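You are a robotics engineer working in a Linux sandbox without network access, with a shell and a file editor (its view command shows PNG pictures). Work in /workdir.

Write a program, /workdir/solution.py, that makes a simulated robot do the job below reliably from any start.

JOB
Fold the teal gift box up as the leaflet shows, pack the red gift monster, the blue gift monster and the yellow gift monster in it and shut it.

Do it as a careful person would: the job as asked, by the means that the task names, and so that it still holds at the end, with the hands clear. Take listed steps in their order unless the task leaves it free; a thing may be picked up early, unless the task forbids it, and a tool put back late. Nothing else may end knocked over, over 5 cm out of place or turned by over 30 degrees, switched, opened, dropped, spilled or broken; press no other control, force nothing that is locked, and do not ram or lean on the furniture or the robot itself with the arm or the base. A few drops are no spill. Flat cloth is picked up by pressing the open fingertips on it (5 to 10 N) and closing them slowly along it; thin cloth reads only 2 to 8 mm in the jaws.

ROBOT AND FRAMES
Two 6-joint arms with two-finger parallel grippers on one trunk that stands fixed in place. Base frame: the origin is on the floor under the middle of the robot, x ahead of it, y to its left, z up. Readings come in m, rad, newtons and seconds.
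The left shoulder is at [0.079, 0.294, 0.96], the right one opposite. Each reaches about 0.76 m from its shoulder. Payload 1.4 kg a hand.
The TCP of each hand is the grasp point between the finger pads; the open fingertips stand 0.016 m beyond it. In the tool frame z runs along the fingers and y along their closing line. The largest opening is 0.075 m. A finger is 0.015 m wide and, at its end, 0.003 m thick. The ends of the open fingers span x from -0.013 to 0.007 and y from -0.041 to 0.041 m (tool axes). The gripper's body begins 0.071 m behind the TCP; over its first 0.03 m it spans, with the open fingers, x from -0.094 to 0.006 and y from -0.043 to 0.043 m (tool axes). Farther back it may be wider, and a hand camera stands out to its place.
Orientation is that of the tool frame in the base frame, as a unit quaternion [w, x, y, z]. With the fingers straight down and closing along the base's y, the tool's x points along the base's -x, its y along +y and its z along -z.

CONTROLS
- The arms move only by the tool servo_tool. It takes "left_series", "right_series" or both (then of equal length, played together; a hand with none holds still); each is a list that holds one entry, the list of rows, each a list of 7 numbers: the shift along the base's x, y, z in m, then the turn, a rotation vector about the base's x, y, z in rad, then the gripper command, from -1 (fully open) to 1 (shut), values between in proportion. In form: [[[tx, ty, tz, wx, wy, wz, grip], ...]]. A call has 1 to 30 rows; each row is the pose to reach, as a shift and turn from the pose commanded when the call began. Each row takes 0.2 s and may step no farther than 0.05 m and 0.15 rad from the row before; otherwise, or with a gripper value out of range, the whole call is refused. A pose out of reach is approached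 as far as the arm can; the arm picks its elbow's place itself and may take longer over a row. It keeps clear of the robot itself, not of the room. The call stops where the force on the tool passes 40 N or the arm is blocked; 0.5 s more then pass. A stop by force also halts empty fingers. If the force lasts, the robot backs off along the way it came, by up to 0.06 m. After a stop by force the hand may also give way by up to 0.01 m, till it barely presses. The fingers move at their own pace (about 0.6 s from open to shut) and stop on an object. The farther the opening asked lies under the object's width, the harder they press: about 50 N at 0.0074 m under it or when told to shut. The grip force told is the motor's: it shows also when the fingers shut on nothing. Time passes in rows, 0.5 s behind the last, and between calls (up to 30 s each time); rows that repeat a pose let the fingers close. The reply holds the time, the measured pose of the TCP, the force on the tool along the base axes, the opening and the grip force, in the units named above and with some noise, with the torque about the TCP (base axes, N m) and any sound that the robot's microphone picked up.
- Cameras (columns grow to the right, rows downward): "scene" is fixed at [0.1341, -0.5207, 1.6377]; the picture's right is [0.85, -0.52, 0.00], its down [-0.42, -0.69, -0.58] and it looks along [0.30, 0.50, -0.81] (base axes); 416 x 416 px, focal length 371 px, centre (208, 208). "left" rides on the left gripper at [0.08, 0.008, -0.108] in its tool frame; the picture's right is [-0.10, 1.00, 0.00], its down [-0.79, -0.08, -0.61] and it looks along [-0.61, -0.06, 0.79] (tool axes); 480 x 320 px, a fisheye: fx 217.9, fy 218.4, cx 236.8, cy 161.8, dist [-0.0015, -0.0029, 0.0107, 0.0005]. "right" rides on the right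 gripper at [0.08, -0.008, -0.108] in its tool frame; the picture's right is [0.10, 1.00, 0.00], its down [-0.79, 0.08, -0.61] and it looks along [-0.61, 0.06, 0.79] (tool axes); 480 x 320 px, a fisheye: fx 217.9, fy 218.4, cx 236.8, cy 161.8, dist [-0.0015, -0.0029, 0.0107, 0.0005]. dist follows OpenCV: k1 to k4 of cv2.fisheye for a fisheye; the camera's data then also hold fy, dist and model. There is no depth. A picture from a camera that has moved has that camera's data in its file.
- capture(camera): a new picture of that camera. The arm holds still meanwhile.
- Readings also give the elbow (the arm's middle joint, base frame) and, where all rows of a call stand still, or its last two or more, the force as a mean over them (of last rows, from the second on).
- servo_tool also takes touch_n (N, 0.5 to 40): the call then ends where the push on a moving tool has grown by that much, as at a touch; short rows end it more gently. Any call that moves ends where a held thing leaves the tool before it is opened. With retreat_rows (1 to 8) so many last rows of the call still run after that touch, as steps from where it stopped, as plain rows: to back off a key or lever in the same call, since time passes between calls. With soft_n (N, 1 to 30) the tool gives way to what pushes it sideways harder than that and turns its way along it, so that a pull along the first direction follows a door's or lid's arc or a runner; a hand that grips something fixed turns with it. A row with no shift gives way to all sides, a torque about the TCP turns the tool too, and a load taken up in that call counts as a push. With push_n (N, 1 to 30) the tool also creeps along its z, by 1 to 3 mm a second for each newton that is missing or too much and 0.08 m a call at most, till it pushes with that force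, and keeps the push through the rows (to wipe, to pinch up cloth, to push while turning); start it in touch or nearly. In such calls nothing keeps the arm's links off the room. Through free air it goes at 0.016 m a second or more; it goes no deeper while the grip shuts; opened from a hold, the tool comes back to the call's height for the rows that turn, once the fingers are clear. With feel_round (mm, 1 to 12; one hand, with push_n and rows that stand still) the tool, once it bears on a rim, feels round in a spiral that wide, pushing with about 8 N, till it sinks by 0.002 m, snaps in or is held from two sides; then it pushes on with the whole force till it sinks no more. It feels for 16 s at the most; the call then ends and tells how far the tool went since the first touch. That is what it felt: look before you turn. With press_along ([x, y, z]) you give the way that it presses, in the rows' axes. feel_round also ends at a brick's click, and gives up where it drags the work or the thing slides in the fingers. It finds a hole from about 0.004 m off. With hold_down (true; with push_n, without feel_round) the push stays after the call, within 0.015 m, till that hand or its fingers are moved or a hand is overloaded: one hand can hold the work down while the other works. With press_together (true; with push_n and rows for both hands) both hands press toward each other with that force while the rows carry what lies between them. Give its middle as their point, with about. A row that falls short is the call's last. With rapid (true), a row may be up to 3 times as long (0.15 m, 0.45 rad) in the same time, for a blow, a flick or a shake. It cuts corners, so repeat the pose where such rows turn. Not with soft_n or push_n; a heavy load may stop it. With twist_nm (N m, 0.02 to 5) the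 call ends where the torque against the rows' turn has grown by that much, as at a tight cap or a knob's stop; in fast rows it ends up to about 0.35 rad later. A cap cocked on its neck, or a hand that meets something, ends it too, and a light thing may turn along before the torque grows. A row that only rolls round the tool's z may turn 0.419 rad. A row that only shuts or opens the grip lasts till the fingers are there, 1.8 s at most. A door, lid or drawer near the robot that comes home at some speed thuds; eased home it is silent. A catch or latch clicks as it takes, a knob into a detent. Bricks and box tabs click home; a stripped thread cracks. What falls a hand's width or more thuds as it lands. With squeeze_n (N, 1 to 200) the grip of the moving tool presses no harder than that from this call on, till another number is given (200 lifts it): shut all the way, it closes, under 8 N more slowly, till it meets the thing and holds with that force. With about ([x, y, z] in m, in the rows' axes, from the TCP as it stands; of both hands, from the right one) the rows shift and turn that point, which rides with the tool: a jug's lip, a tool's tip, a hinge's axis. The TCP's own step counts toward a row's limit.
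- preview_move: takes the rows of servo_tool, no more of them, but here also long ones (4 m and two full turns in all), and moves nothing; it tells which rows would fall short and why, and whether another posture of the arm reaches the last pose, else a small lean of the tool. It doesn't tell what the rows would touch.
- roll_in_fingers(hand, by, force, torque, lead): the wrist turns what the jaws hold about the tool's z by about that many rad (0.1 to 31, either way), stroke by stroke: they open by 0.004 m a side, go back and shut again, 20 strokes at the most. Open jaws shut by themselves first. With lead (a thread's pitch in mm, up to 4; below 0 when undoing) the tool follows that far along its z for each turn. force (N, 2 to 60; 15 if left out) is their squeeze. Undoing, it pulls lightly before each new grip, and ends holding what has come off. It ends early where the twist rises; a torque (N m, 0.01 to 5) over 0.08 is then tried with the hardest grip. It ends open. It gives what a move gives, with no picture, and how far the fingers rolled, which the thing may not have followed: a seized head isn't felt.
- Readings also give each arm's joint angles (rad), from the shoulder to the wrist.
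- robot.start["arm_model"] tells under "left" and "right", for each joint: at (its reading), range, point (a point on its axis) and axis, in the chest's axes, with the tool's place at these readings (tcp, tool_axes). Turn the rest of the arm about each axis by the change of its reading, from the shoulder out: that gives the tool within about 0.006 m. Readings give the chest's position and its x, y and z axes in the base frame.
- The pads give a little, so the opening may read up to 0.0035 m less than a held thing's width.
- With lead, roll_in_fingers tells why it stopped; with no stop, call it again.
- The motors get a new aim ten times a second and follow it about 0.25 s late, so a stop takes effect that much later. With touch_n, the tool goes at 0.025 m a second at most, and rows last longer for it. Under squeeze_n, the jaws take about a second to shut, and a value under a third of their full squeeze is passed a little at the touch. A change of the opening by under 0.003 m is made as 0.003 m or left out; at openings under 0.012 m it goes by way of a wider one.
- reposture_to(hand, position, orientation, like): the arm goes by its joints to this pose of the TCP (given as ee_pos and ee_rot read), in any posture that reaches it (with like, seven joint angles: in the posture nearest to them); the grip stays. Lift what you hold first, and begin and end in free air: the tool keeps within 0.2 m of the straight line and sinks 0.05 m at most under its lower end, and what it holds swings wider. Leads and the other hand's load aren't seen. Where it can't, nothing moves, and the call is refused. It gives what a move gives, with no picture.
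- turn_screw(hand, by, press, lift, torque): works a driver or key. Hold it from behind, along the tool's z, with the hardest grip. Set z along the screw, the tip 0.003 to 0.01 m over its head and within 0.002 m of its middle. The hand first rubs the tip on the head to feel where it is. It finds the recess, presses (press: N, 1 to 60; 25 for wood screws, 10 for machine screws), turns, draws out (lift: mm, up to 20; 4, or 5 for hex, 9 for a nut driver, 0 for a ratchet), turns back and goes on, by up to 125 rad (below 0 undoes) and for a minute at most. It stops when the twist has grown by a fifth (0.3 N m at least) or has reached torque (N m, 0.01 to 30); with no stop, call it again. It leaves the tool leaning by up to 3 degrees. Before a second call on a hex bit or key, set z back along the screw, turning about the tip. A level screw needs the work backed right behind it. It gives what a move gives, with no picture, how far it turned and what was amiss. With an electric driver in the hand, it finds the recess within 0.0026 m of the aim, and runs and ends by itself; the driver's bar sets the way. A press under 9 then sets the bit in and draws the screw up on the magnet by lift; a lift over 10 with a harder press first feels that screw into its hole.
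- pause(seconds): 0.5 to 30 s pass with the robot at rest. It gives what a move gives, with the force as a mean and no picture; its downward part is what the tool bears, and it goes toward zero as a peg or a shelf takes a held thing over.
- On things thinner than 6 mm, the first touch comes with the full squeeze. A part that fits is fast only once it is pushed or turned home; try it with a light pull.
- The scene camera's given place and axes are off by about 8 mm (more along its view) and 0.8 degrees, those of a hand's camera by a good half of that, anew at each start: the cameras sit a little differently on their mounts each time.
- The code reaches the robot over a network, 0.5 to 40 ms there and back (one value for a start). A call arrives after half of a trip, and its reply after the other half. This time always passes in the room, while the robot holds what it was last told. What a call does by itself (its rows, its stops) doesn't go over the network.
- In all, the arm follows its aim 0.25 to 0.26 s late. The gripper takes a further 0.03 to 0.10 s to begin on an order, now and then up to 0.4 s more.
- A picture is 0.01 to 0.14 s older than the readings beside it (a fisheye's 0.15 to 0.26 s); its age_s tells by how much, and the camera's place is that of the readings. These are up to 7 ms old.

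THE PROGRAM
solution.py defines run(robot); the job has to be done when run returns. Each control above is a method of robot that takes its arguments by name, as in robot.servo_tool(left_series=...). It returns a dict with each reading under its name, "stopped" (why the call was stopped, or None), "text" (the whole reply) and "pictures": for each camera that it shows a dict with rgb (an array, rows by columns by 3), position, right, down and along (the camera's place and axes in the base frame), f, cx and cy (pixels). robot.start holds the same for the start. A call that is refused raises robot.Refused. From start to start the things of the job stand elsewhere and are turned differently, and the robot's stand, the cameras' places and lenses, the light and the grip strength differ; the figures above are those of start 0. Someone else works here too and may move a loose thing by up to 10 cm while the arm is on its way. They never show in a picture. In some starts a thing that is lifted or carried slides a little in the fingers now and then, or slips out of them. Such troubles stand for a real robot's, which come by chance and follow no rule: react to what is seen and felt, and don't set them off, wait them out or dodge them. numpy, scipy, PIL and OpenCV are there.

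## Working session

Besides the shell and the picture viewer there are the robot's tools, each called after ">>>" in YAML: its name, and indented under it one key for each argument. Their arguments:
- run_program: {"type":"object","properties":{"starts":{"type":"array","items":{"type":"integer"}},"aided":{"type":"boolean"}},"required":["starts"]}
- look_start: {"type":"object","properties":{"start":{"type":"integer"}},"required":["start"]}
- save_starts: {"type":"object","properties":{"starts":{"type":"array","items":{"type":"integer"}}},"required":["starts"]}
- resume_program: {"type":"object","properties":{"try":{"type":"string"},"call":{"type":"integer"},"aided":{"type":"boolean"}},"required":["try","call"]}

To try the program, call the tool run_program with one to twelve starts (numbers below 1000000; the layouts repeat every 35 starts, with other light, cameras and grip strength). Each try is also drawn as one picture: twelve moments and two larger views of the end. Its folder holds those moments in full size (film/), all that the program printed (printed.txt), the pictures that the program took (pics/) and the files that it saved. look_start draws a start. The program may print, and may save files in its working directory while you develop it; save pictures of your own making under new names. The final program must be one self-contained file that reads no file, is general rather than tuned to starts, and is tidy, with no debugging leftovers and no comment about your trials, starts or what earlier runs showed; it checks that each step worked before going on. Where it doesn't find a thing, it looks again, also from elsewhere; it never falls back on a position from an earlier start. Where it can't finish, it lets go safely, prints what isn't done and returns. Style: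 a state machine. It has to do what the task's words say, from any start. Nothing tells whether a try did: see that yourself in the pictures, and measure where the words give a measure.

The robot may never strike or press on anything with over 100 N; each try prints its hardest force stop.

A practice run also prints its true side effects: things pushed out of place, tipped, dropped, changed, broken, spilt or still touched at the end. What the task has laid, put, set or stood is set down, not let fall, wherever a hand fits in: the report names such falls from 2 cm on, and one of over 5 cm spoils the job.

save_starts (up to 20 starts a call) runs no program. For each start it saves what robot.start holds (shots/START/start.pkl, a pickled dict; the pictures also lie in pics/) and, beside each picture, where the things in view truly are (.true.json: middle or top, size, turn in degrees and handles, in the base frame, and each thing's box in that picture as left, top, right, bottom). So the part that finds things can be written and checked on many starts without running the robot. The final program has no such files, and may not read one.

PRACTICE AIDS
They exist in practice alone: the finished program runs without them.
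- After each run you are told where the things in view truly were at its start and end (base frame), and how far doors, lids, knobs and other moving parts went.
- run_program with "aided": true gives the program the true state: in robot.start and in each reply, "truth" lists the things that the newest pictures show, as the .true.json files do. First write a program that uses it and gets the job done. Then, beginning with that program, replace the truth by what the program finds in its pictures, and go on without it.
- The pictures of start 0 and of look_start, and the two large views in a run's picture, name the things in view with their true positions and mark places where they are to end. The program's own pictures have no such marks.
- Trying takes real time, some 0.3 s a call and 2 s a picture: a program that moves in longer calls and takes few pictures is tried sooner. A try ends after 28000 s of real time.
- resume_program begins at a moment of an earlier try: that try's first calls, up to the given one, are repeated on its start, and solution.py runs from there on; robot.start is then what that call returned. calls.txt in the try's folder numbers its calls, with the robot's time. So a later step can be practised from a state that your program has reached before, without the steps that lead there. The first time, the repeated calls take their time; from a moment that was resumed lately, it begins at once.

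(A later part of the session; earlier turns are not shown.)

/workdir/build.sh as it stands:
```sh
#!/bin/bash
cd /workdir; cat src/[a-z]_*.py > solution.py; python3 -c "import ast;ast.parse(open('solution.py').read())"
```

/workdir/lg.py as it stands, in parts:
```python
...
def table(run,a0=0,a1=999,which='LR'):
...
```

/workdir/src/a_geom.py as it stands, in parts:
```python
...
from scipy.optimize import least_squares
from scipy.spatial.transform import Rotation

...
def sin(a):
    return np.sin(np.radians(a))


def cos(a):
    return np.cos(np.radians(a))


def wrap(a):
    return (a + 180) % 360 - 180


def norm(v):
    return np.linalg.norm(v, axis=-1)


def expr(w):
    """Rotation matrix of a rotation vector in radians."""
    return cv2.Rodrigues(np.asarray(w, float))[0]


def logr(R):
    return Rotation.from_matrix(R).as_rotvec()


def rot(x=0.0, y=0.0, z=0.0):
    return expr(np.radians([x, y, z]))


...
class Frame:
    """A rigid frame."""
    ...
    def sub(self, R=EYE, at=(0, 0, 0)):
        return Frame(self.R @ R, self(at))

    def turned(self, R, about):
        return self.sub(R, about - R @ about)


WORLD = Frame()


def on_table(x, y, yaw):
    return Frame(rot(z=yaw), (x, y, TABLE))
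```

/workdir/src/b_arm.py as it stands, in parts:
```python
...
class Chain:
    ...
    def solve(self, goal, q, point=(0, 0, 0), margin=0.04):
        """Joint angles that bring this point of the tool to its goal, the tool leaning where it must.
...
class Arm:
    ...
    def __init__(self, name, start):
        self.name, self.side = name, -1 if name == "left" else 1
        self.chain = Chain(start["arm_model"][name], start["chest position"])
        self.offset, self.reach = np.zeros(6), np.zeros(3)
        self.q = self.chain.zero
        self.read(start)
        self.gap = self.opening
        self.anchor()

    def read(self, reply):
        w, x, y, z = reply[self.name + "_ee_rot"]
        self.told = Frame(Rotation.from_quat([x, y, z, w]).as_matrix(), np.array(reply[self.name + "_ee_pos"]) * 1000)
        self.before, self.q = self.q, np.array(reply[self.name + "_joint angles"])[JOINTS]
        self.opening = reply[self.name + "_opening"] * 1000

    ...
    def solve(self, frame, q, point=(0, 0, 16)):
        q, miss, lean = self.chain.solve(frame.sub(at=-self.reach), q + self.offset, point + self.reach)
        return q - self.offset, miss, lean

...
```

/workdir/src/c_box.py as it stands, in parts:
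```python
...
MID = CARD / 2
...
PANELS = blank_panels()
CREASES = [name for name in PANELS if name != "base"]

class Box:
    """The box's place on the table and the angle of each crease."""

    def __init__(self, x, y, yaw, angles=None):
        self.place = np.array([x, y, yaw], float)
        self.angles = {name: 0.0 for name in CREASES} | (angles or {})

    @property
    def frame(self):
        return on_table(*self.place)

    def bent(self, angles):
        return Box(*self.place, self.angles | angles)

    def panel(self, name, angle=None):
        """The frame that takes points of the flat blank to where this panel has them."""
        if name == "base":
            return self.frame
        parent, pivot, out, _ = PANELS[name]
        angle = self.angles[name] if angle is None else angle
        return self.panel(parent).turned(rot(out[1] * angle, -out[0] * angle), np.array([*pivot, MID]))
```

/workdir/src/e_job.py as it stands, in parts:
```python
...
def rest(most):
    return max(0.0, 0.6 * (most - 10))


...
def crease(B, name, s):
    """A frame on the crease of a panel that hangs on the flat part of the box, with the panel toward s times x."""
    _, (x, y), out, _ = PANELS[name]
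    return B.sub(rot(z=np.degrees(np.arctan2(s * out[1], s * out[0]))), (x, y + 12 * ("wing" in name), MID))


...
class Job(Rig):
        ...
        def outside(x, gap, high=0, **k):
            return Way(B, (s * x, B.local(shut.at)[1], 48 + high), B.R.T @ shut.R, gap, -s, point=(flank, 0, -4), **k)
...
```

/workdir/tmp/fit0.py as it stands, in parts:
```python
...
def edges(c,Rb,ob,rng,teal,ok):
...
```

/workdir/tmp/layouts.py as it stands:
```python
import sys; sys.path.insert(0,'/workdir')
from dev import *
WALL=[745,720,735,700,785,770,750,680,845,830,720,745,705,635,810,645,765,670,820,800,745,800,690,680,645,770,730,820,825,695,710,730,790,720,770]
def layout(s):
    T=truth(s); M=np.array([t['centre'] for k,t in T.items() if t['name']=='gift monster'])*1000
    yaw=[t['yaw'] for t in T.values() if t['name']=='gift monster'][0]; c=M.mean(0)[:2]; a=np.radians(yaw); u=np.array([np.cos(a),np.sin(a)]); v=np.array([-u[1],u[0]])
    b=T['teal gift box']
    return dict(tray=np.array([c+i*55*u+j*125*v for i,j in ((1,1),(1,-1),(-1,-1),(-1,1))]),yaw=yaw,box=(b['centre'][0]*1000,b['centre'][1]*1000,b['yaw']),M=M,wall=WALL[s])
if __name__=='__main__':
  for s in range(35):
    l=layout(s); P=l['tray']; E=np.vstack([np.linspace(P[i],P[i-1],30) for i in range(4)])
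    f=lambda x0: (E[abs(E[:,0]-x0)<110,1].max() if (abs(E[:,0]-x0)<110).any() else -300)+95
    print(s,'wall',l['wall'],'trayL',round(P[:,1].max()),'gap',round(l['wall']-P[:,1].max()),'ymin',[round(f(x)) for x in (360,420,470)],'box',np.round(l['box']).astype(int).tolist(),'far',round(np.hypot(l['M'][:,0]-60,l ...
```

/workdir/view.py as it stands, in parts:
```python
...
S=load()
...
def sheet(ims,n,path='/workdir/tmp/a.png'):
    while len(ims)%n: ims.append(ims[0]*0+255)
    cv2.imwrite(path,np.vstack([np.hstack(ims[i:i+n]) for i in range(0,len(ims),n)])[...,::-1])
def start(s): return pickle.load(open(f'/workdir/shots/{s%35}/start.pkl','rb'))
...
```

```bash
cd /workdir; ls old old/*/ | head -40; mkdir -p tmp/k; cp $(find old -name kin.py | head -1) tmp/ 2>/dev/null; python3 tmp/cal.py 2>&1 | tail -52 | cut -c1-260; python3 tmp/layouts.py
```

```text
old:
src
src_closed

old/src/:
arm.py
exp1.py
exp10.py
exp2.py
exp3.py
exp4.py
exp5.py
exp6.py
exp7.py
exp8.py
exp9.py
kin.py

old/src_closed/:
a_geom.py
b_arm.py
c_box.py
e_job.py
z_dev.py
12 [0.104 0.142] [0.115 0.156] 27 0.21
13 [0.115 0.156] [0.1255 0.175 ] 34 -0.14
14 [0.1255 0.175 ] [0.1255 0.238 ] 77 -0.15
16 [0.079 0.261] [0.068 0.301] 11 0.05
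0 [-0.0045  0.0004] res 0.0041
1 [-0.0279  0.0017] res 0.0076
2 [-0.0212  0.0031] res 0.0056
3 [-0.0204  0.0008] res 0.0051
4 [-0.0144 -0.0001] res 0.0027
5 [-0.0154 -0.0003] res 0.0025
left ['off'] [4.3 3.2 1.  8.  8.1 3.6]
     [-16.1 -17.2  19.2   6.3   1.7 -29.9]
left ['off', 'mount'] [0.8 1.7 1.  3.2 3.8 2.9]
     [-11.9   6.7   0.8   5.1   1.6 -11.5   4.4   4.1  -5.7  -2.  -10.   11.3]
left ['off', 'mount', 'base'] [0.6 1.1 0.7 2.4 2.1 2.8]
     [ -0.6  -4.3  29.3  -8.6   2.   -6.3   5.4   3.7  -5.2  -4.4 -12.4   6.1   7.6   1.1   3.7]
left ['off', 'mount', 'sag'] [0.6 1.5 0.7 4.8 3.1 2.8]
     [-12.1  16.3  -4.9   2.6   2.2 -11.6   4.9   3.9  -5.6  -1.1  -8.9  11.4  -2.8   1.1  25.7 -53. ]
left ['off', 'mount', 'back'] [0.5 1.1 0.8 3.5 2.9 2.7]
     [-11.4  10.9  -1.6   4.2   2.1 -11.    4.7   4.   -7.   -1.9 -10.6  10.9  -6.4  -2.3  -0.4  -2.2   0.   -1.7]
left ['off', 'mount', 'sag', 'back'] [0.4 1.  0.5 4.3 2.5 2.8]
     [-11.6  19.4  -0.6   2.    2.4 -11.2   4.9   3.9  -7.1  -1.3 -10.   11.   -2.6  -1.7  14.3 -30.   -6.1  -1.8  -0.3  -1.3  -0.4  -1.6]
left ['off', 'mount', 'sag', 'back', 'sgn'] [0.4 1.  0.5 4.1 2.5 2.9]
     [-11.6  20.2  -1.2   0.3   2.5 -11.2   5.    3.9  -7.3  -1.3  -9.4  11.   -2.8  -1.1  12.1 -18.4   1.1  -1.6  -6.2  -1.8  -0.3  -1.2  -0.7  -1.7]
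left ['off', 'mount', 'sag', 'back', 'base'] [0.3 0.5 0.4 1.7 1.3 2.2]
     [  1.5 -16.7  19.2   3.8   2.9  -5.    5.4   3.5  -6.7  -4.2 -12.3   4.9   3.6  -2.1  19.1  -6.6  -5.5  -1.8  -0.1  -0.5  -1.4  -1.8   7.6   1.9  -1.6]
left ['off', 'mount', 'sag', 'back', 'gain', 'base'] [0.3 0.5 0.4 1.7 1.3 2.5]
     [  2.8 -16.1  13.8   9.    3.   -4.8   5.5   3.5  -6.5  -4.5 -12.    4.6   4.5  -0.7   6.1   0.   -5.2  -2.   -0.3  -0.7  -1.5  -1.7  -4.1   1.8   5.6   0.5   1.6  -0.4   6.8   2.8  -1.6]
0 [-0.0057  0.0014] res 0.0028
1 [-0.0282  0.0021] res 0.0059
2 [-0.0175  0.0053] res 0.0051
3 [-0.0191 -0.0009] res 0.004
4 [-0.0165 -0.    ] res 0.0018
5 [-0.0161  0.001 ] res 0.0029
right ['off'] [3.3 3.  1.  4.4 3.8 3.7]
     [-20.1  22.9 -15.3  10.5 -32.6  30.4]
right ['off', 'mount'] [0.8 1.  0.5 3.1 2.2 3.5]
     [-21.3  11.8  -4.8  12.6 -31.1  14.2  -4.4   1.4   3.2  -1.2  -5.4  14.1]
right ['off', 'mount', 'base'] [0.8 0.9 0.4 2.9 2.1 3.5]
     [-18.6   6.   -1.9  16.3 -30.4  15.5  -4.7   1.3   1.5  -0.6  -5.6  15.4   2.2   0.3  -3.2]
right ['off', 'mount', 'sag'] [0.8 1.  0.4 3.  2.  3.5]
     [-21.2  14.6  -3.6  10.9 -30.9  14.3  -4.5   1.3   3.5  -0.8  -6.2  14.2  -0.9  -1.4  15.1  10.1]
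right ['off', 'mount', 'back'] [0.6 0.6 0.3 2.7 1.6 2.5]
     [-21.9  13.9  -5.9  12.2 -31.7  14.2  -4.4   1.3   2.6  -0.5  -6.3  14.2  -4.2  -1.4  -0.9  -1.4  -1.8  -1.8]
right ['off', 'mount', 'sag', 'back'] [0.7 0.6 0.3 2.6 1.6 2.5]
     [-21.8  10.7  -2.6  11.8 -31.8  14.2  -4.3   1.3   2.9  -0.4  -6.3  14.2   0.9  -2.1   5.    1.3  -4.2  -1.6  -0.9  -1.4  -1.8  -1.8]
right ['off', 'mount', 'sag', 'back', 'sgn'] [0.7 0.6 0.3 2.7 1.6 2.5]
     [-21.9  11.2  -2.8   5.9 -31.8  14.2  -4.3   1.3   2.7  -0.5  -6.1  14.1   0.8  -1.9   3.2   5.9   5.9  -0.7  -4.2  -1.6  -0.9  -1.4  -1.9  -1.8]
right ['off', 'mount', 'sag', 'back', 'base'] [0.7 0.6 0.3 2.4 1.6 2.5]
     [-17.8   0.5   2.   15.6 -30.9  16.1  -4.5   1.4   1.6   0.2  -6.   16.    2.4  -3.4   4.5  -2.   -4.2  -1.5  -0.9  -1.2  -1.8  -1.9   2.3  -0.3  -2.8]
right ['off', 'mount', 'sag', 'back', 'gain', 'base'] [0.6 0.6 0.3 2.4 1.6 2.5]
     [-18.1  -0.8  -5.7  17.3 -30.9  16.2  -4.6   1.4   1.5   0.2  -6.1  16.1   4.4  -2.6   1.9  -1.2  -4.1  -1.5  -1.   -1.2  -1.8  -2.1  -3.8  -3.    3.4   2.   -0.5   0.1   1.6  -1.2  -2.6]
0 wall 745 trayL 5 gap 740 ymin [45, 69, 88] box [521, 232, -28] far 577
1 wall 720 trayL -52 gap 772 ymin [43, 43, 43] box [364, 164, -69] far 391
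2 wall 735 trayL -98 gap 833 ymin [-3, -3, -3] box [359, 87, 20] far 342
3 wall 700 trayL -74 gap 774 ymin [21, 21, 21] box [519, 165, 4] far 521
4 wall 785 trayL -61 gap 846 ymin [34, 34, 15] box [492, 143, 66] far 425
5 wall 770 trayL -19 gap 789 ymin [76, 76, 69] box [458, 249, -19] far 496
6 wall 750 trayL -84 gap 834 ymin [11, 11, 11] box [508, 72, -35] far 493
7 wall 680 trayL -49 gap 729 ymin [46, 46, 46] box [507, 162, 2] far 498
8 wall 845 trayL -46 gap 891 ymin [49, 49, 49] box [476, 222, -35] far 515
9 wall 830 trayL 7 gap 823 ymin [102, -15, -117] box [388, 173, -97] far 294
10 wall 720 trayL -128 gap 848 ymin [-60, -47, -35] box [414, 123, -71] far 508
11 wall 745 trayL -59 gap 804 ymin [36, 36, 36] box [390, 139, -80] far 413
12 wall 705 trayL -41 gap 746 ymin [36, 43, 50] box [449, 199, -65] far 553
13 wall 635 trayL -102 gap 737 ymin [-205, -29, -16] box [441, 59, -70] far 553
14 wall 810 trayL -54 gap 864 ymin [29, 41, 41] box [435, 276, -85] far 463
15 wall 645 trayL -131 gap 776 ymin [-48, -36, -36] box [329, 15, -14] far 430
16 wall 765 trayL -83 gap 848 ymin [8, -10, -23] box [355, 197, -159] far 375
17 wall 670 trayL -63 gap 733 ymin [32, 32, 32] box [428, 101, -87] far 554
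18 wall 820 trayL 69 gap 751 ymin [99, 148, 164] box [415, 254, -105] far 573
19 wall 800 trayL 16 gap 784 ymin [63, 83, 99] box [479, 207, 20] far 579
20 wall 745 trayL -95 gap 840 ymin [0, 0, 0] box [460, 110, -117] far 563
21 wall 800 trayL -16 gap 816 ymin [79, 79, 62] box [340, 239, 5] far 465
22 wall 690 trayL -45 gap 735 ymin [50, 25, -11] box [342, 158, 10] far 365
23 wall 680 trayL -86 gap 766 ymin [5, 7, 9] box [439, 131, 6] far 517
24 wall 645 trayL -95 gap 740 ymin [0, 0, 0] box [328, 90, 17] far 409
25 wall 770 trayL -43 gap 813 ymin [52, 52, 52] box [327, 198, 4] far 382
26 wall 730 trayL -67 gap 797 ymin [28, -41, -141] box [387, 177, 72] far 260
27 wall 820 trayL -13 gap 833 ymin [82, 82, 82] box [522, 279, -31] far 518
28 wall 825 trayL 30 gap 795 ymin [125, 125, 125] box [335, 264, -22] far 491
29 wall 695 trayL -78 gap 773 ymin [17, 17, 17] box [501, 128, -51] far 474
30 wall 710 trayL -149 gap 859 ymin [-62, -58, -56] box [369, 121, -128] far 531
31 wall 730 trayL 13 gap 717 ymin [-205, -16, 37] box [481, 178, -63] far 638
32 wall 790 trayL 57 gap 733 ymin [152, 110, -64] box [437, 214, 10] far 359
33 wall 720 trayL -55 gap 775 ymin [40, 40, 40] box [534, 100, -169] far 339
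34 wall 770 trayL -116 gap 886 ymin [-65, -42, -24] box [359, 175, -38] far 515
```

```bash
cd /workdir; python3 - <<'E'
import cv2,numpy as np
ims=[]
for s in (0,9,21):
    row=[cv2.imread(f'shots/{s}/pics/000_{c}.png') for c in ('scene','left','right')]
    row[0]=cv2.resize(row[0],(320,320),interpolation=cv2.INTER_AREA)
    ims.append(np.hstack(row))
cv2.imwrite('tmp/a.png',np.vstack(ims))
E
```

```text
(no output)
```

View /workdir/tmp/a.png

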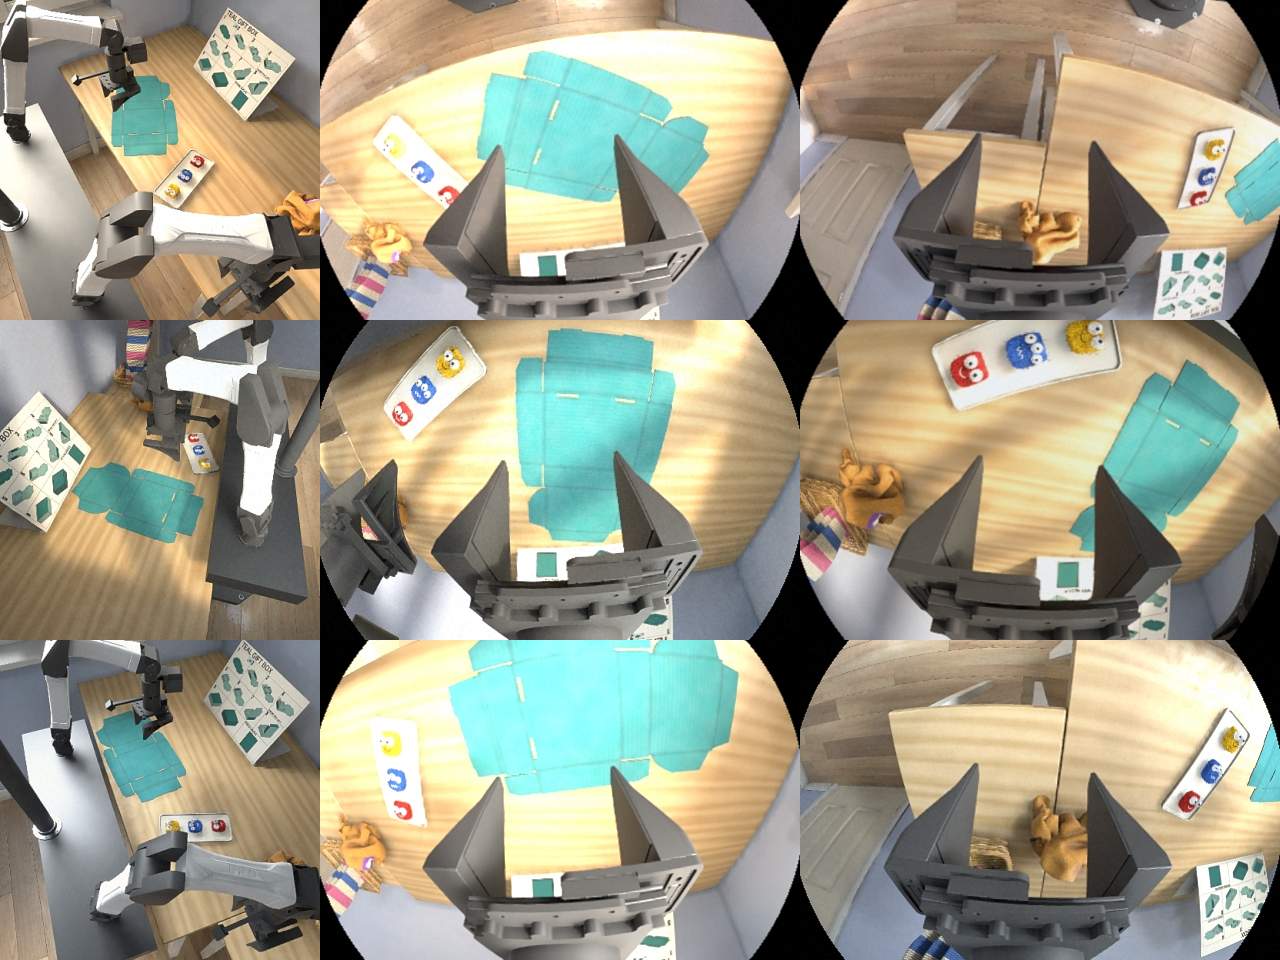

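```bash
cd /workdir; python3 - <<'E'
p='src/a_geom.py'; s=open(p).read()
s=s.replace("from scipy.spatial.transform","from scipy.spatial import cKDTree\nfrom scipy.spatial.transform")
s=s.replace('''def expr(w):''','''def unit(v):
    return v / (norm(v)[..., None] + 1e-12)


def dot(a, b):
    return (a * b).sum(-1)


def expr(w):''')
s=s.replace('''        return self.sub(R, about - R @ about)
''','''        return self.sub(R, about - R @ about)

    def __matmul__(self, other):
        return self.sub(other.R, other.p)

    def inverse(self):
        return Frame(self.R.T, -self.p @ self.R)

    def nudged(self, twist):
        """Shifted and turned (radians) along its own axes."""
        return self.sub(expr(twist[3:]), twist[:3])

    def twist_to(self, other):
        return np.r_[self.local(other.p), logr(self.R.T @ other.R)]
''')
open(p,'w').write(s)
p='src/c_box.py'; s=open(p).read()
a=s.index("class Box:")
s=s[:a]+'''def rim_points(outline):
    """Points a few millimetres apart along an outline, and its direction there."""
    corners = np.c_[outline, np.full(len(outline), MID)]
    points, along = [], []
    for a, b in zip(corners, np.roll(corners, -1, 0)):
        n = int(norm(b - a) // 5) + 1
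        points += list(a + (b - a) * (np.arange(n)[:, None] + 0.5) / n)
        along += [unit(b - a)] * n
    turn = np.sign(cv2.contourArea(np.float32(outline), True))
    return np.array(points), np.array(along) * turn


def lineage(name):
    return [] if name == "base" else lineage(PANELS[name][0]) + [name]


RIMS = [rim_points(panel[3]) for panel in PANELS.values()]
RIM_PANEL = np.concatenate([np.full(len(points), i) for i, (points, _) in enumerate(RIMS)])
MOVED_BY = np.array([[name in lineage(panel) for name in CREASES] for panel in PANELS])


class Box:
    """The box's place on the table and the angle of each crease."""

    def __init__(self, x, y, yaw, angles=None):
        self.place = np.array([x, y, wrap(yaw)], float)
        self.angles = {name: 0.0 for name in CREASES} | (angles or {})
        self.frame = on_table(*self.place)
        self.frames = {"base": self.frame}

    def bent(self, angles):
        return Box(*self.place, self.angles | angles)

    def moved(self, place):
        return Box(*place, self.angles)

    def panel(self, name, angle=None):
        """The frame that takes points of the flat blank to where this panel has them."""
        if angle is None:
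            if name not in self.frames:
                self.frames[name] = self.panel(name, self.angles[name])
            return self.frames[name]
        parent, pivot, out, _ = PANELS[name]
        return self.panel(parent).turned(rot(out[1] * angle, -out[0] * angle), np.array([*pivot, MID]))

    def rim(self):
        """Points along all panels' edges."""
        return np.vstack([self.panel(name)(points) for name, (points, _) in zip(PANELS, RIMS)])

    def rim_axes(self):
        """At each of those points, the edge's direction and the panel's normal."""
        along = np.vstack([along @ self.panel(name).R.T for name, (_, along) in zip(PANELS, RIMS)])
        return along, np.array([self.panel(name).R[:, 2] for name in PANELS])[RIM_PANEL]

    def hinges(self):
        """A point on each crease and its axis."""
        creases = [(self.panel(parent), pivot, out) for parent, pivot, out, _ in map(PANELS.get, CREASES)]
        return np.array([(F((*pivot, MID)), F.R @ (out[1], -out[0], 0)) for F, pivot, out in creases]).transpose(1, 0, 2)
'''
open(p,'w').write(s)
E
cat > src/d_sight.py <<'E'


# ---------------------------------------------------------------- seeing the box

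def disc(radius):
    return cv2.getStructuringElement(cv2.MORPH_ELLIPSE, (2 * radius + 1,) * 2)


def at_pixels(image, uv):
    """The image's values at these pixels; zero outside."""
    u, v = np.moveaxis(np.rint(uv).astype(int), -1, 0)
    inside = (u >= 0) & (v >= 0) & (u < image.shape[1]) & (v < image.shape[0])
    return image[v * inside, u * inside] * inside


class Picture:
    """A picture with its lens and camera frame, sorted into teal card, bare table and the rest."""

    def __init__(self, data):
        self.given = self.camera = Frame(expr(logr(np.array([data["right"], data["down"], data["along"]]).T)), np.array(data["position"]) * 1000)
        self.focal, self.centre = np.array([data["f"], data.get("fy", data["f"])]), np.array([data["cx"], data["cy"]]) - 0.5
        self.lens = np.r_[data["dist"][::-1], 1] if "dist" in data else None
        self.rgb = cv2.GaussianBlur(np.float32(data["rgb"]), (0, 0), 0.7)
        r, g, b = np.moveaxis(self.rgb, -1, 0)
        teal = (g - r > 6 + 0.13 * g) & (b - g < 0.55 * (g - r)) & (b - r > 0.4 * (g - r))
        self.teal = cv2.morphologyEx(np.uint8(teal), cv2.MORPH_OPEN, disc(1))
        self.wood = np.uint8((r - b > 8 + 0.16 * r) & (b > 0.25 * r) & (g > 0.58 * r) | (r > 240) & (r - b > 10))
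        self.evidence = np.int8(self.teal) - np.int8(self.wood)
        self.find_outline((g + b) / 2 - r)

    def pixels(self, local):
        """Where points given in the camera's frame are in the picture."""
        across, depth = local[..., :2], local[..., 2]
        if self.lens is None:
            return self.centre + self.focal * across / depth.clip(1e-3)[..., None]
        off = norm(across) + 1e-9
        angle = np.arctan2(off, depth).clip(0, 1.5)
        return self.centre + self.focal * across * (angle * np.polyval(self.lens, angle ** 2) / off)[..., None]

    def rays(self, uv):
        across = (uv - self.centre) / self.focal
        off = norm(across) + 1e-9
        angle = np.arctan(off) if self.lens is None else off
        for _ in range(0 if self.lens is None else 6):
            angle = off / np.polyval(self.lens, angle ** 2)
        return np.concatenate([across * (np.sin(angle) / off)[..., None], np.cos(angle)[..., None]], -1)

    def project(self, points):
        return self.pixels(self.camera.local(points))

    def on_level(self, uv, z):
        rays = self.rays(uv) @ self.camera.R.T
        return self.camera.p + rays * ((z - self.camera.p[2]) / rays[..., 2].clip(None, -1e-3))[..., None]

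    def find_outline(self, tealness):
        """The rays along the border between card and table, with their outward normals."""
        solid = cv2.morphologyEx(self.teal, cv2.MORPH_CLOSE, disc(2))
        uv = np.argwhere(solid > cv2.erode(solid, disc(1)))[::2, ::-1].astype(float)
        smooth = cv2.GaussianBlur(tealness, (0, 0), 1.2)
        out = -unit(np.stack([at_pixels(slope, uv) for slope in np.gradient(smooth)[::-1]], -1))
        keep = (at_pixels(self.wood, uv + 4 * out) & at_pixels(self.teal, uv - 2 * out)) > 0
        uv, out = uv[keep], out[keep]
        steps = np.arange(-2.5, 3.1, 0.5)
        profile = map_coordinates(tealness, (uv[:, None] + steps[:, None] * out[:, None]).T[::-1], order=1, mode="nearest").T
        fall = -np.diff(profile)
        fall = (fall - 0.4 * fall.max(1, keepdims=True)).clip(0) + 1e-6
        uv = uv + out * (fall @ (steps[1:] - 0.25) / fall.sum(1))[:, None]
        self.outline = self.rays(uv)
        self.outward = unit(self.rays(uv + out) - self.outline)

    def drawn(self, local):
        """The mask of a box whose rim points are given in the camera's frame."""
        mask, uv = np.zeros_like(self.teal), np.int32(self.pixels(local).clip(-2000, 2000) * 8)
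        for i in range(len(PANELS)):
            cv2.fillPoly(mask, [uv[RIM_PANEL == i]], 1, shift=3)
        return mask

    def agreement(self, rim):
        """The number of teal pixels that a box with this rim covers, less the table pixels that it covers."""
        return int((self.evidence * self.drawn(self.camera.local(rim))).sum())

    def matches(self, camera, rim, along, normal, scale):
        """Pairs of a rim point on the box's silhouette and an outline ray. Gives the rim points' numbers, by how many
        pixels they stand out, how that grows as they shift, and weights."""
        local, f = camera.local(rim), self.focal[0]
        far, along, normal = norm(local), along @ camera.R, normal @ camera.R
        out = unit(np.cross(local, along))
        out *= np.sign(dot(out, np.cross(along, normal)))[:, None]
        uv = self.pixels(local + out * np.maximum(5, 2.5 * far / f)[:, None])
        free = np.flatnonzero((at_pixels(1 - self.drawn(local), uv) > 0) & (local[:, 2] > 0.2 * far))
        if len(free) < 5 or len(self.outline) < 5:
            return np.zeros(0, int), np.zeros(0), np.zeros((0, 3)), np.zeros(0)
        ray, stiff = local / far[:, None], 6 + 2 * scale
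        model, seen = np.c_[f * ray[free], stiff * out[free]], np.c_[f * self.outline, stiff * self.outward]
        i, j = free[cKDTree(model).query(seen)[1]], np.arange(len(seen))
        if scale > 2:
            shown = at_pixels(self.evidence, uv[free]) != 0
            i, j = np.r_[i, free[shown]], np.r_[j, cKDTree(seen).query(model[shown])[1]]
        apart = f * (ray[i] - self.outline[j])
        beyond = dot(apart, out[i]) + MID * np.abs(dot(out[i], normal[i])) * f / far[i]
        aside = (norm(apart - dot(apart, out[i])[:, None] * out[i]) - 3 * f / far[i]).clip(0)
        weight = (dot(out[i], self.outward[j]) > 0.75) / (1 + (beyond ** 2 + aside ** 2) / (2 * scale) ** 2) ** 2
        return i, beyond, out[i] * (f / far[i])[:, None], weight


def fit_box(box, pictures, slack, shake, scales=(10, 7, 5, 3.5, 2.5, 1.7, 1.2, 0.9, 0.7, 0.7)):
    """Moves and bends the box till its silhouette lies on the pictures' outlines. `slack` is how far its place and
    angles, and `shake` how far the cameras (mm, degrees) may be off. Gives the box, and for each picture the camera's
    frame and how firmly the outline sets that."""
    n = 3 + len(CREASES)
    prior = 1 / np.r_[slack, np.tile(np.repeat([shake[0], np.radians(shake[1])], 3), len(pictures))] ** 2
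    first, x = np.r_[box.place, [box.angles[name] for name in CREASES]], np.zeros(len(prior))
    for scale in scales:
        rim, axes, (pivots, hinges) = box.rim(), box.rim_axes(), box.hinges()
        H, pull, firmness = np.diag(prior), prior * x, []
        for k, picture in enumerate(pictures):
            own = slice(n + 6 * k, n + 6 * k + 6)
            camera = picture.camera.nudged(x[own])
            i, beyond, slope, weight = picture.matches(camera, rim, *axes, scale)
            J, world = np.zeros((len(i), len(x))), slope @ camera.R.T
            J[:, :2], J[:, 2] = world[:, :2], np.radians(np.cross(rim[i] - box.frame.p, world)[:, 2])
            J[:, 3:n] = np.radians(dot(np.cross(rim[i, None] - pivots, world[:, None]), hinges)) * MOVED_BY[RIM_PANEL[i]]
            J[:, own] = -np.c_[slope, np.cross(camera.local(rim[i]), slope)]
            weighted = J.T * weight / (1.5 + scale) ** 2
            H, pull = H + weighted @ J, pull + weighted @ beyond
            firmness.append(weighted[own] @ J[:, own])
        x -= np.linalg.solve(H, pull)
        box = Box(*(first + x[:n])[:3], dict(zip(CREASES, (first + x[:n])[3:])))
    box.doubt = dict(zip(["x", "y", "yaw"] + CREASES, np.sqrt(np.diag(np.linalg.inv(H)))))
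    return box, [picture.camera.nudged(twist) for picture, twist in zip(pictures, x[n:].reshape(-1, 6))], firmness


def search_box(box, pictures, reach, turn):
    """The place, within `reach` and `turn` of the box's own, where most of it falls on teal and little on bare table."""
    points = box.frame.local(box.rim())
    middles = np.array([points[RIM_PANEL == i].mean(0) for i in range(len(PANELS))])[RIM_PANEL]
    points = (points + 6 * unit(middles - points))[::9]
    steps = np.arange(-reach, reach + 1, 12)
    shifts = np.stack(np.meshgrid(steps, steps, [0]), -1).reshape(-1, 3)
    size = 4
    best = -np.inf, box.place
    for yaw in box.place[2] + np.arange(-turn, turn + 1, 7.5):
        placed = on_table(*box.place[:2], yaw)(points) + shifts[:, None]
        score = sum(at_pixels(picture.evidence, picture.project(placed)).sum(1) for picture in pictures)
        best = max(best, (score.max(), (*(box.place + shifts[score.argmax()])[:2], yaw)), key=lambda pair: pair[0])
    return box.moved(best[1])
E
sh build.sh; cat > tmp/vis.py <<'E'
import sys,time; sys.path.insert(0,'/workdir')
from view import *
def overlay(p,box,cam=None):
    im=p.rgb.clip(0,255).astype(np.uint8).copy(); cam=cam or p.camera
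    for u in p.pixels(p.outline): cv2.circle(im,tuple(np.int32(np.round(u))),0,(255,255,0),-1)
    if box is not None:
        uv=p.pixels(cam.local(box.rim())).clip(-2000,2000)
        for i in range(len(S.PANELS)): cv2.polylines(im,[np.int32(uv[S.RIM_PANEL==i]*8)],True,(255,0,80),1,cv2.LINE_AA,3)
    return im
def masks(p):
    im=p.rgb.clip(0,255).astype(np.uint8)//2; im[p.teal>0]=(0,220,220); im[p.wood>0]=(200,130,40); return im
def tile(ims,n,h=240,path='/workdir/tmp/a.png'):
    w=h*3//2; out=[]
    for im in ims:
        im=cv2.resize(im,(im.shape[1]*h//im.shape[0],h),interpolation=cv2.INTER_AREA); out.append(np.pad(im,((0,0),(0,w-im.shape[1]),(0,0))))
    sheet(out,n,path)
E
cat > tmp/t1.py <<'E'
from vis import *
from layouts import layout
ims=[]
for s in range(35):
    st=start(s); t=time.time(); P=[S.Picture(st['pictures'][c]) for c in ('left','right','scene')]
    b=S.search_box(S.Box(430,150,0),P,200,180); t1=time.time()
    slack=np.r_[100,100,30,np.full(14,0.01)]
    f,cams,firm=S.fit_box(b,P,slack,(8,3),(20,14,10,10,7,5,3.5,2.5,1.7,1.2,0.9,0.7,0.7))
    T=np.array(layout(s)['box'])
    print(s,S.wrap(b.place-T).round(),S.wrap(f.place-T).round(1),[ (round(S.norm(p.camera.twist_to(c)[:3])),round(np.degrees(S.norm(p.camera.twist_to(c)[3:])),1)) for p,c in zip(P,cams)],round(t1-t,1),round(time.time()-t1,2))
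    if s in (0,9,21,5): ims+=[overlay(p,f,c) for p,c in zip(P,cams)]
tile(ims,3)
E
cd tmp; python3 t1.py | sed 's/np.float64//g'
```

```text
0 [-3.  6.  6.] [2.3 0.6 0.8] [(7, (3.2)), (7, (3.4)), (2, (1.1))] 2.4 0.07
1 [  94.   38. -178.] [120.1  32.1 179.8] [(10, (4.4)), (3, (2.1)), (3, (3.1))] 2.2 0.06
2 [ -45.  115. -178.] [-79.5 126.6 178.4] [(12, (5.2)), (12, (3.6)), (5, (4.1))] 2.1 0.07
3 [ -1. 133. 176.] [ -5.8 116.9 176.7] [(4, (1.9)), (2, (2.2)), (3, (1.3))] 1.8 0.08
4 [ 2. 11.  2.] [ 2.8 -0.4 -0.6] [(11, (3.0)), (8, (2.5)), (14, (0.8))] 1.9 0.07
5 [ 12. -11.  -4.] [4.8 2.3 0.2] [(7, (3.1)), (5, (1.6)), (1, (0.6))] 2.2 0.06
6 [-2. 22. -2.] [ 4.3 -6.  -0.5] [(3, (4.3)), (6, (1.9)), (5, (1.7))] 1.6 0.05
7 [ 11. -20.  -2.] [ 6.1 -7.5 -0.7] [(3, (3.5)), (1, (3.5)), (1, (1.0))] 1.9 0.07
8 [ 78. 112. 178.] [ 73.6 110.9 177.2] [(9, (1.8)), (3, (3.3)), (14, (3.2))] 2.0 0.06
9 [22.  5. -0.] [-6.   6.   0.5] [(7, (2.5)), (9, (3.6)), (8, (0.7))] 2.0 0.07
10 [-4. 19.  4.] [ 0.3 -1.9  0.9] [(12, (4.3)), (7, (3.1)), (8, (1.4))] 1.9 0.07
11 [-4.  3.  5.] [-1.5  0.7  0.4] [(3, (1.5)), (3, (3.7)), (5, (1.3))] 1.8 0.07
12 [-3. -9. -2.] [ 9.6 -5.2 -0.2] [(7, (3.1)), (11, (1.6)), (9, (0.6))] 1.8 0.06
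13 [ -7. -13.   2.] [-4.6 -4.5  0.8] [(9, (1.3)), (8, (2.7)), (8, (0.9))] 1.8 0.07
14 [-13.  -2.   2.] [-0.6 -5.9 -0.6] [(4, (1.4)), (5, (3.9)), (7, (0.4))] 2.1 0.07
15 [ -3. -29.  -1.] [-0.3 -5.8 -0.2] [(13, (3.7)), (11, (4.5)), (11, (1.1))] 2.2 0.08
16 [-5. 17.  2.] [-3.   0.5 -0.3] [(6, (1.5)), (5, (2.8)), (7, (0.9))] 1.8 0.08
17 [-6. -7. -3.] [8.6 1.7 0.3] [(3, (1.9)), (4, (2.0)), (6, (0.7))] 2.1 0.06
18 [19.  8.  0.] [15.1  3.4 -0.8] [(9, (6.1)), (7, (3.7)), (7, (1.5))] 2.1 0.08
19 [-33. 115. 175.] [-27.7 119.8 175.1] [(3, (2.5)), (2, (0.8)), (3, (3.2))] 2.1 0.07
20 [-2.  8. -3.] [-0.9  0.5  1. ] [(4, (1.9)), (3, (1.6)), (7, (1.3))] 1.7 0.06
21 [-2. 23.  2.] [ 0.4 -2.7 -0.3] [(4, (2.1)), (1, (2.1)), (1, (1.2))] 1.7 0.05
22 [ -40.  104. -175.] [ -59.6  124.2 -178.3] [(8, (2.1)), (10, (2.6)), (3, (2.9))] 1.7 0.07
23 [   7.  119. -178.] [-18.4 129.3 177.5] [(7, (2.6)), (5, (3.0)), (4, (3.6))] 1.8 0.08
24 [-2.  4. -2.] [7.8 2.7 1.3] [(5, (3.7)), (9, (1.8)), (10, (1.4))] 1.9 0.08
25 [-1.  4.  4.] [-2.5 -0.5  0.2] [(4, (1.5)), (11, (6.1)), (2, (1.0))] 2.1 0.09
26 [-109.   37. -177.] [-169.2   53.5  175.2] [(6, (6.8)), (3, (4.7)), (3, (7.1))] 2.1 0.08
27 [-4.  7.  1.] [14.6 -4.6  0.5] [(4, (2.2)), (5, (4.2)), (7, (0.7))] 2.1 0.06
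28 [  3. -14.  -0.] [  1.3 -13.7   0.8] [(7, (4.9)), (2, (1.3)), (8, (1.2))] 2.1 0.06
29 [17. 14. -2.] [ 5.5 -3.3 -0.4] [(4, (2.3)), (4, (3.4)), (10, (1.0))] 2.0 0.07
30 [-19.   9.   0.] [-0.6 15.1  1.4] [(10, (4.5)), (6, (3.7)), (3, (1.0))] 2.0 0.08
31 [ 121.   48. -177.] [109.8  60.8 179.1] [(19, (6.9)), (4, (4.4)), (5, (1.1))] 1.8 0.07
32 [-15. 108. 178.] [-15.3 123.9 176.8] [(9, (3.2)), (8, (5.6)), (10, (1.5))] 1.8 0.07
33 [ 8. -6. -4.] [3.8 2.3 0.1] [(3, (1.1)), (4, (1.5)), (5, (1.0))] 2.0 0.07
34 [ 3. -9.  0.] [  3.1 -12.4  -0.3] [(9, (3.9)), (5, (3.4)), (7, (0.7))] 1.7 0.06
```

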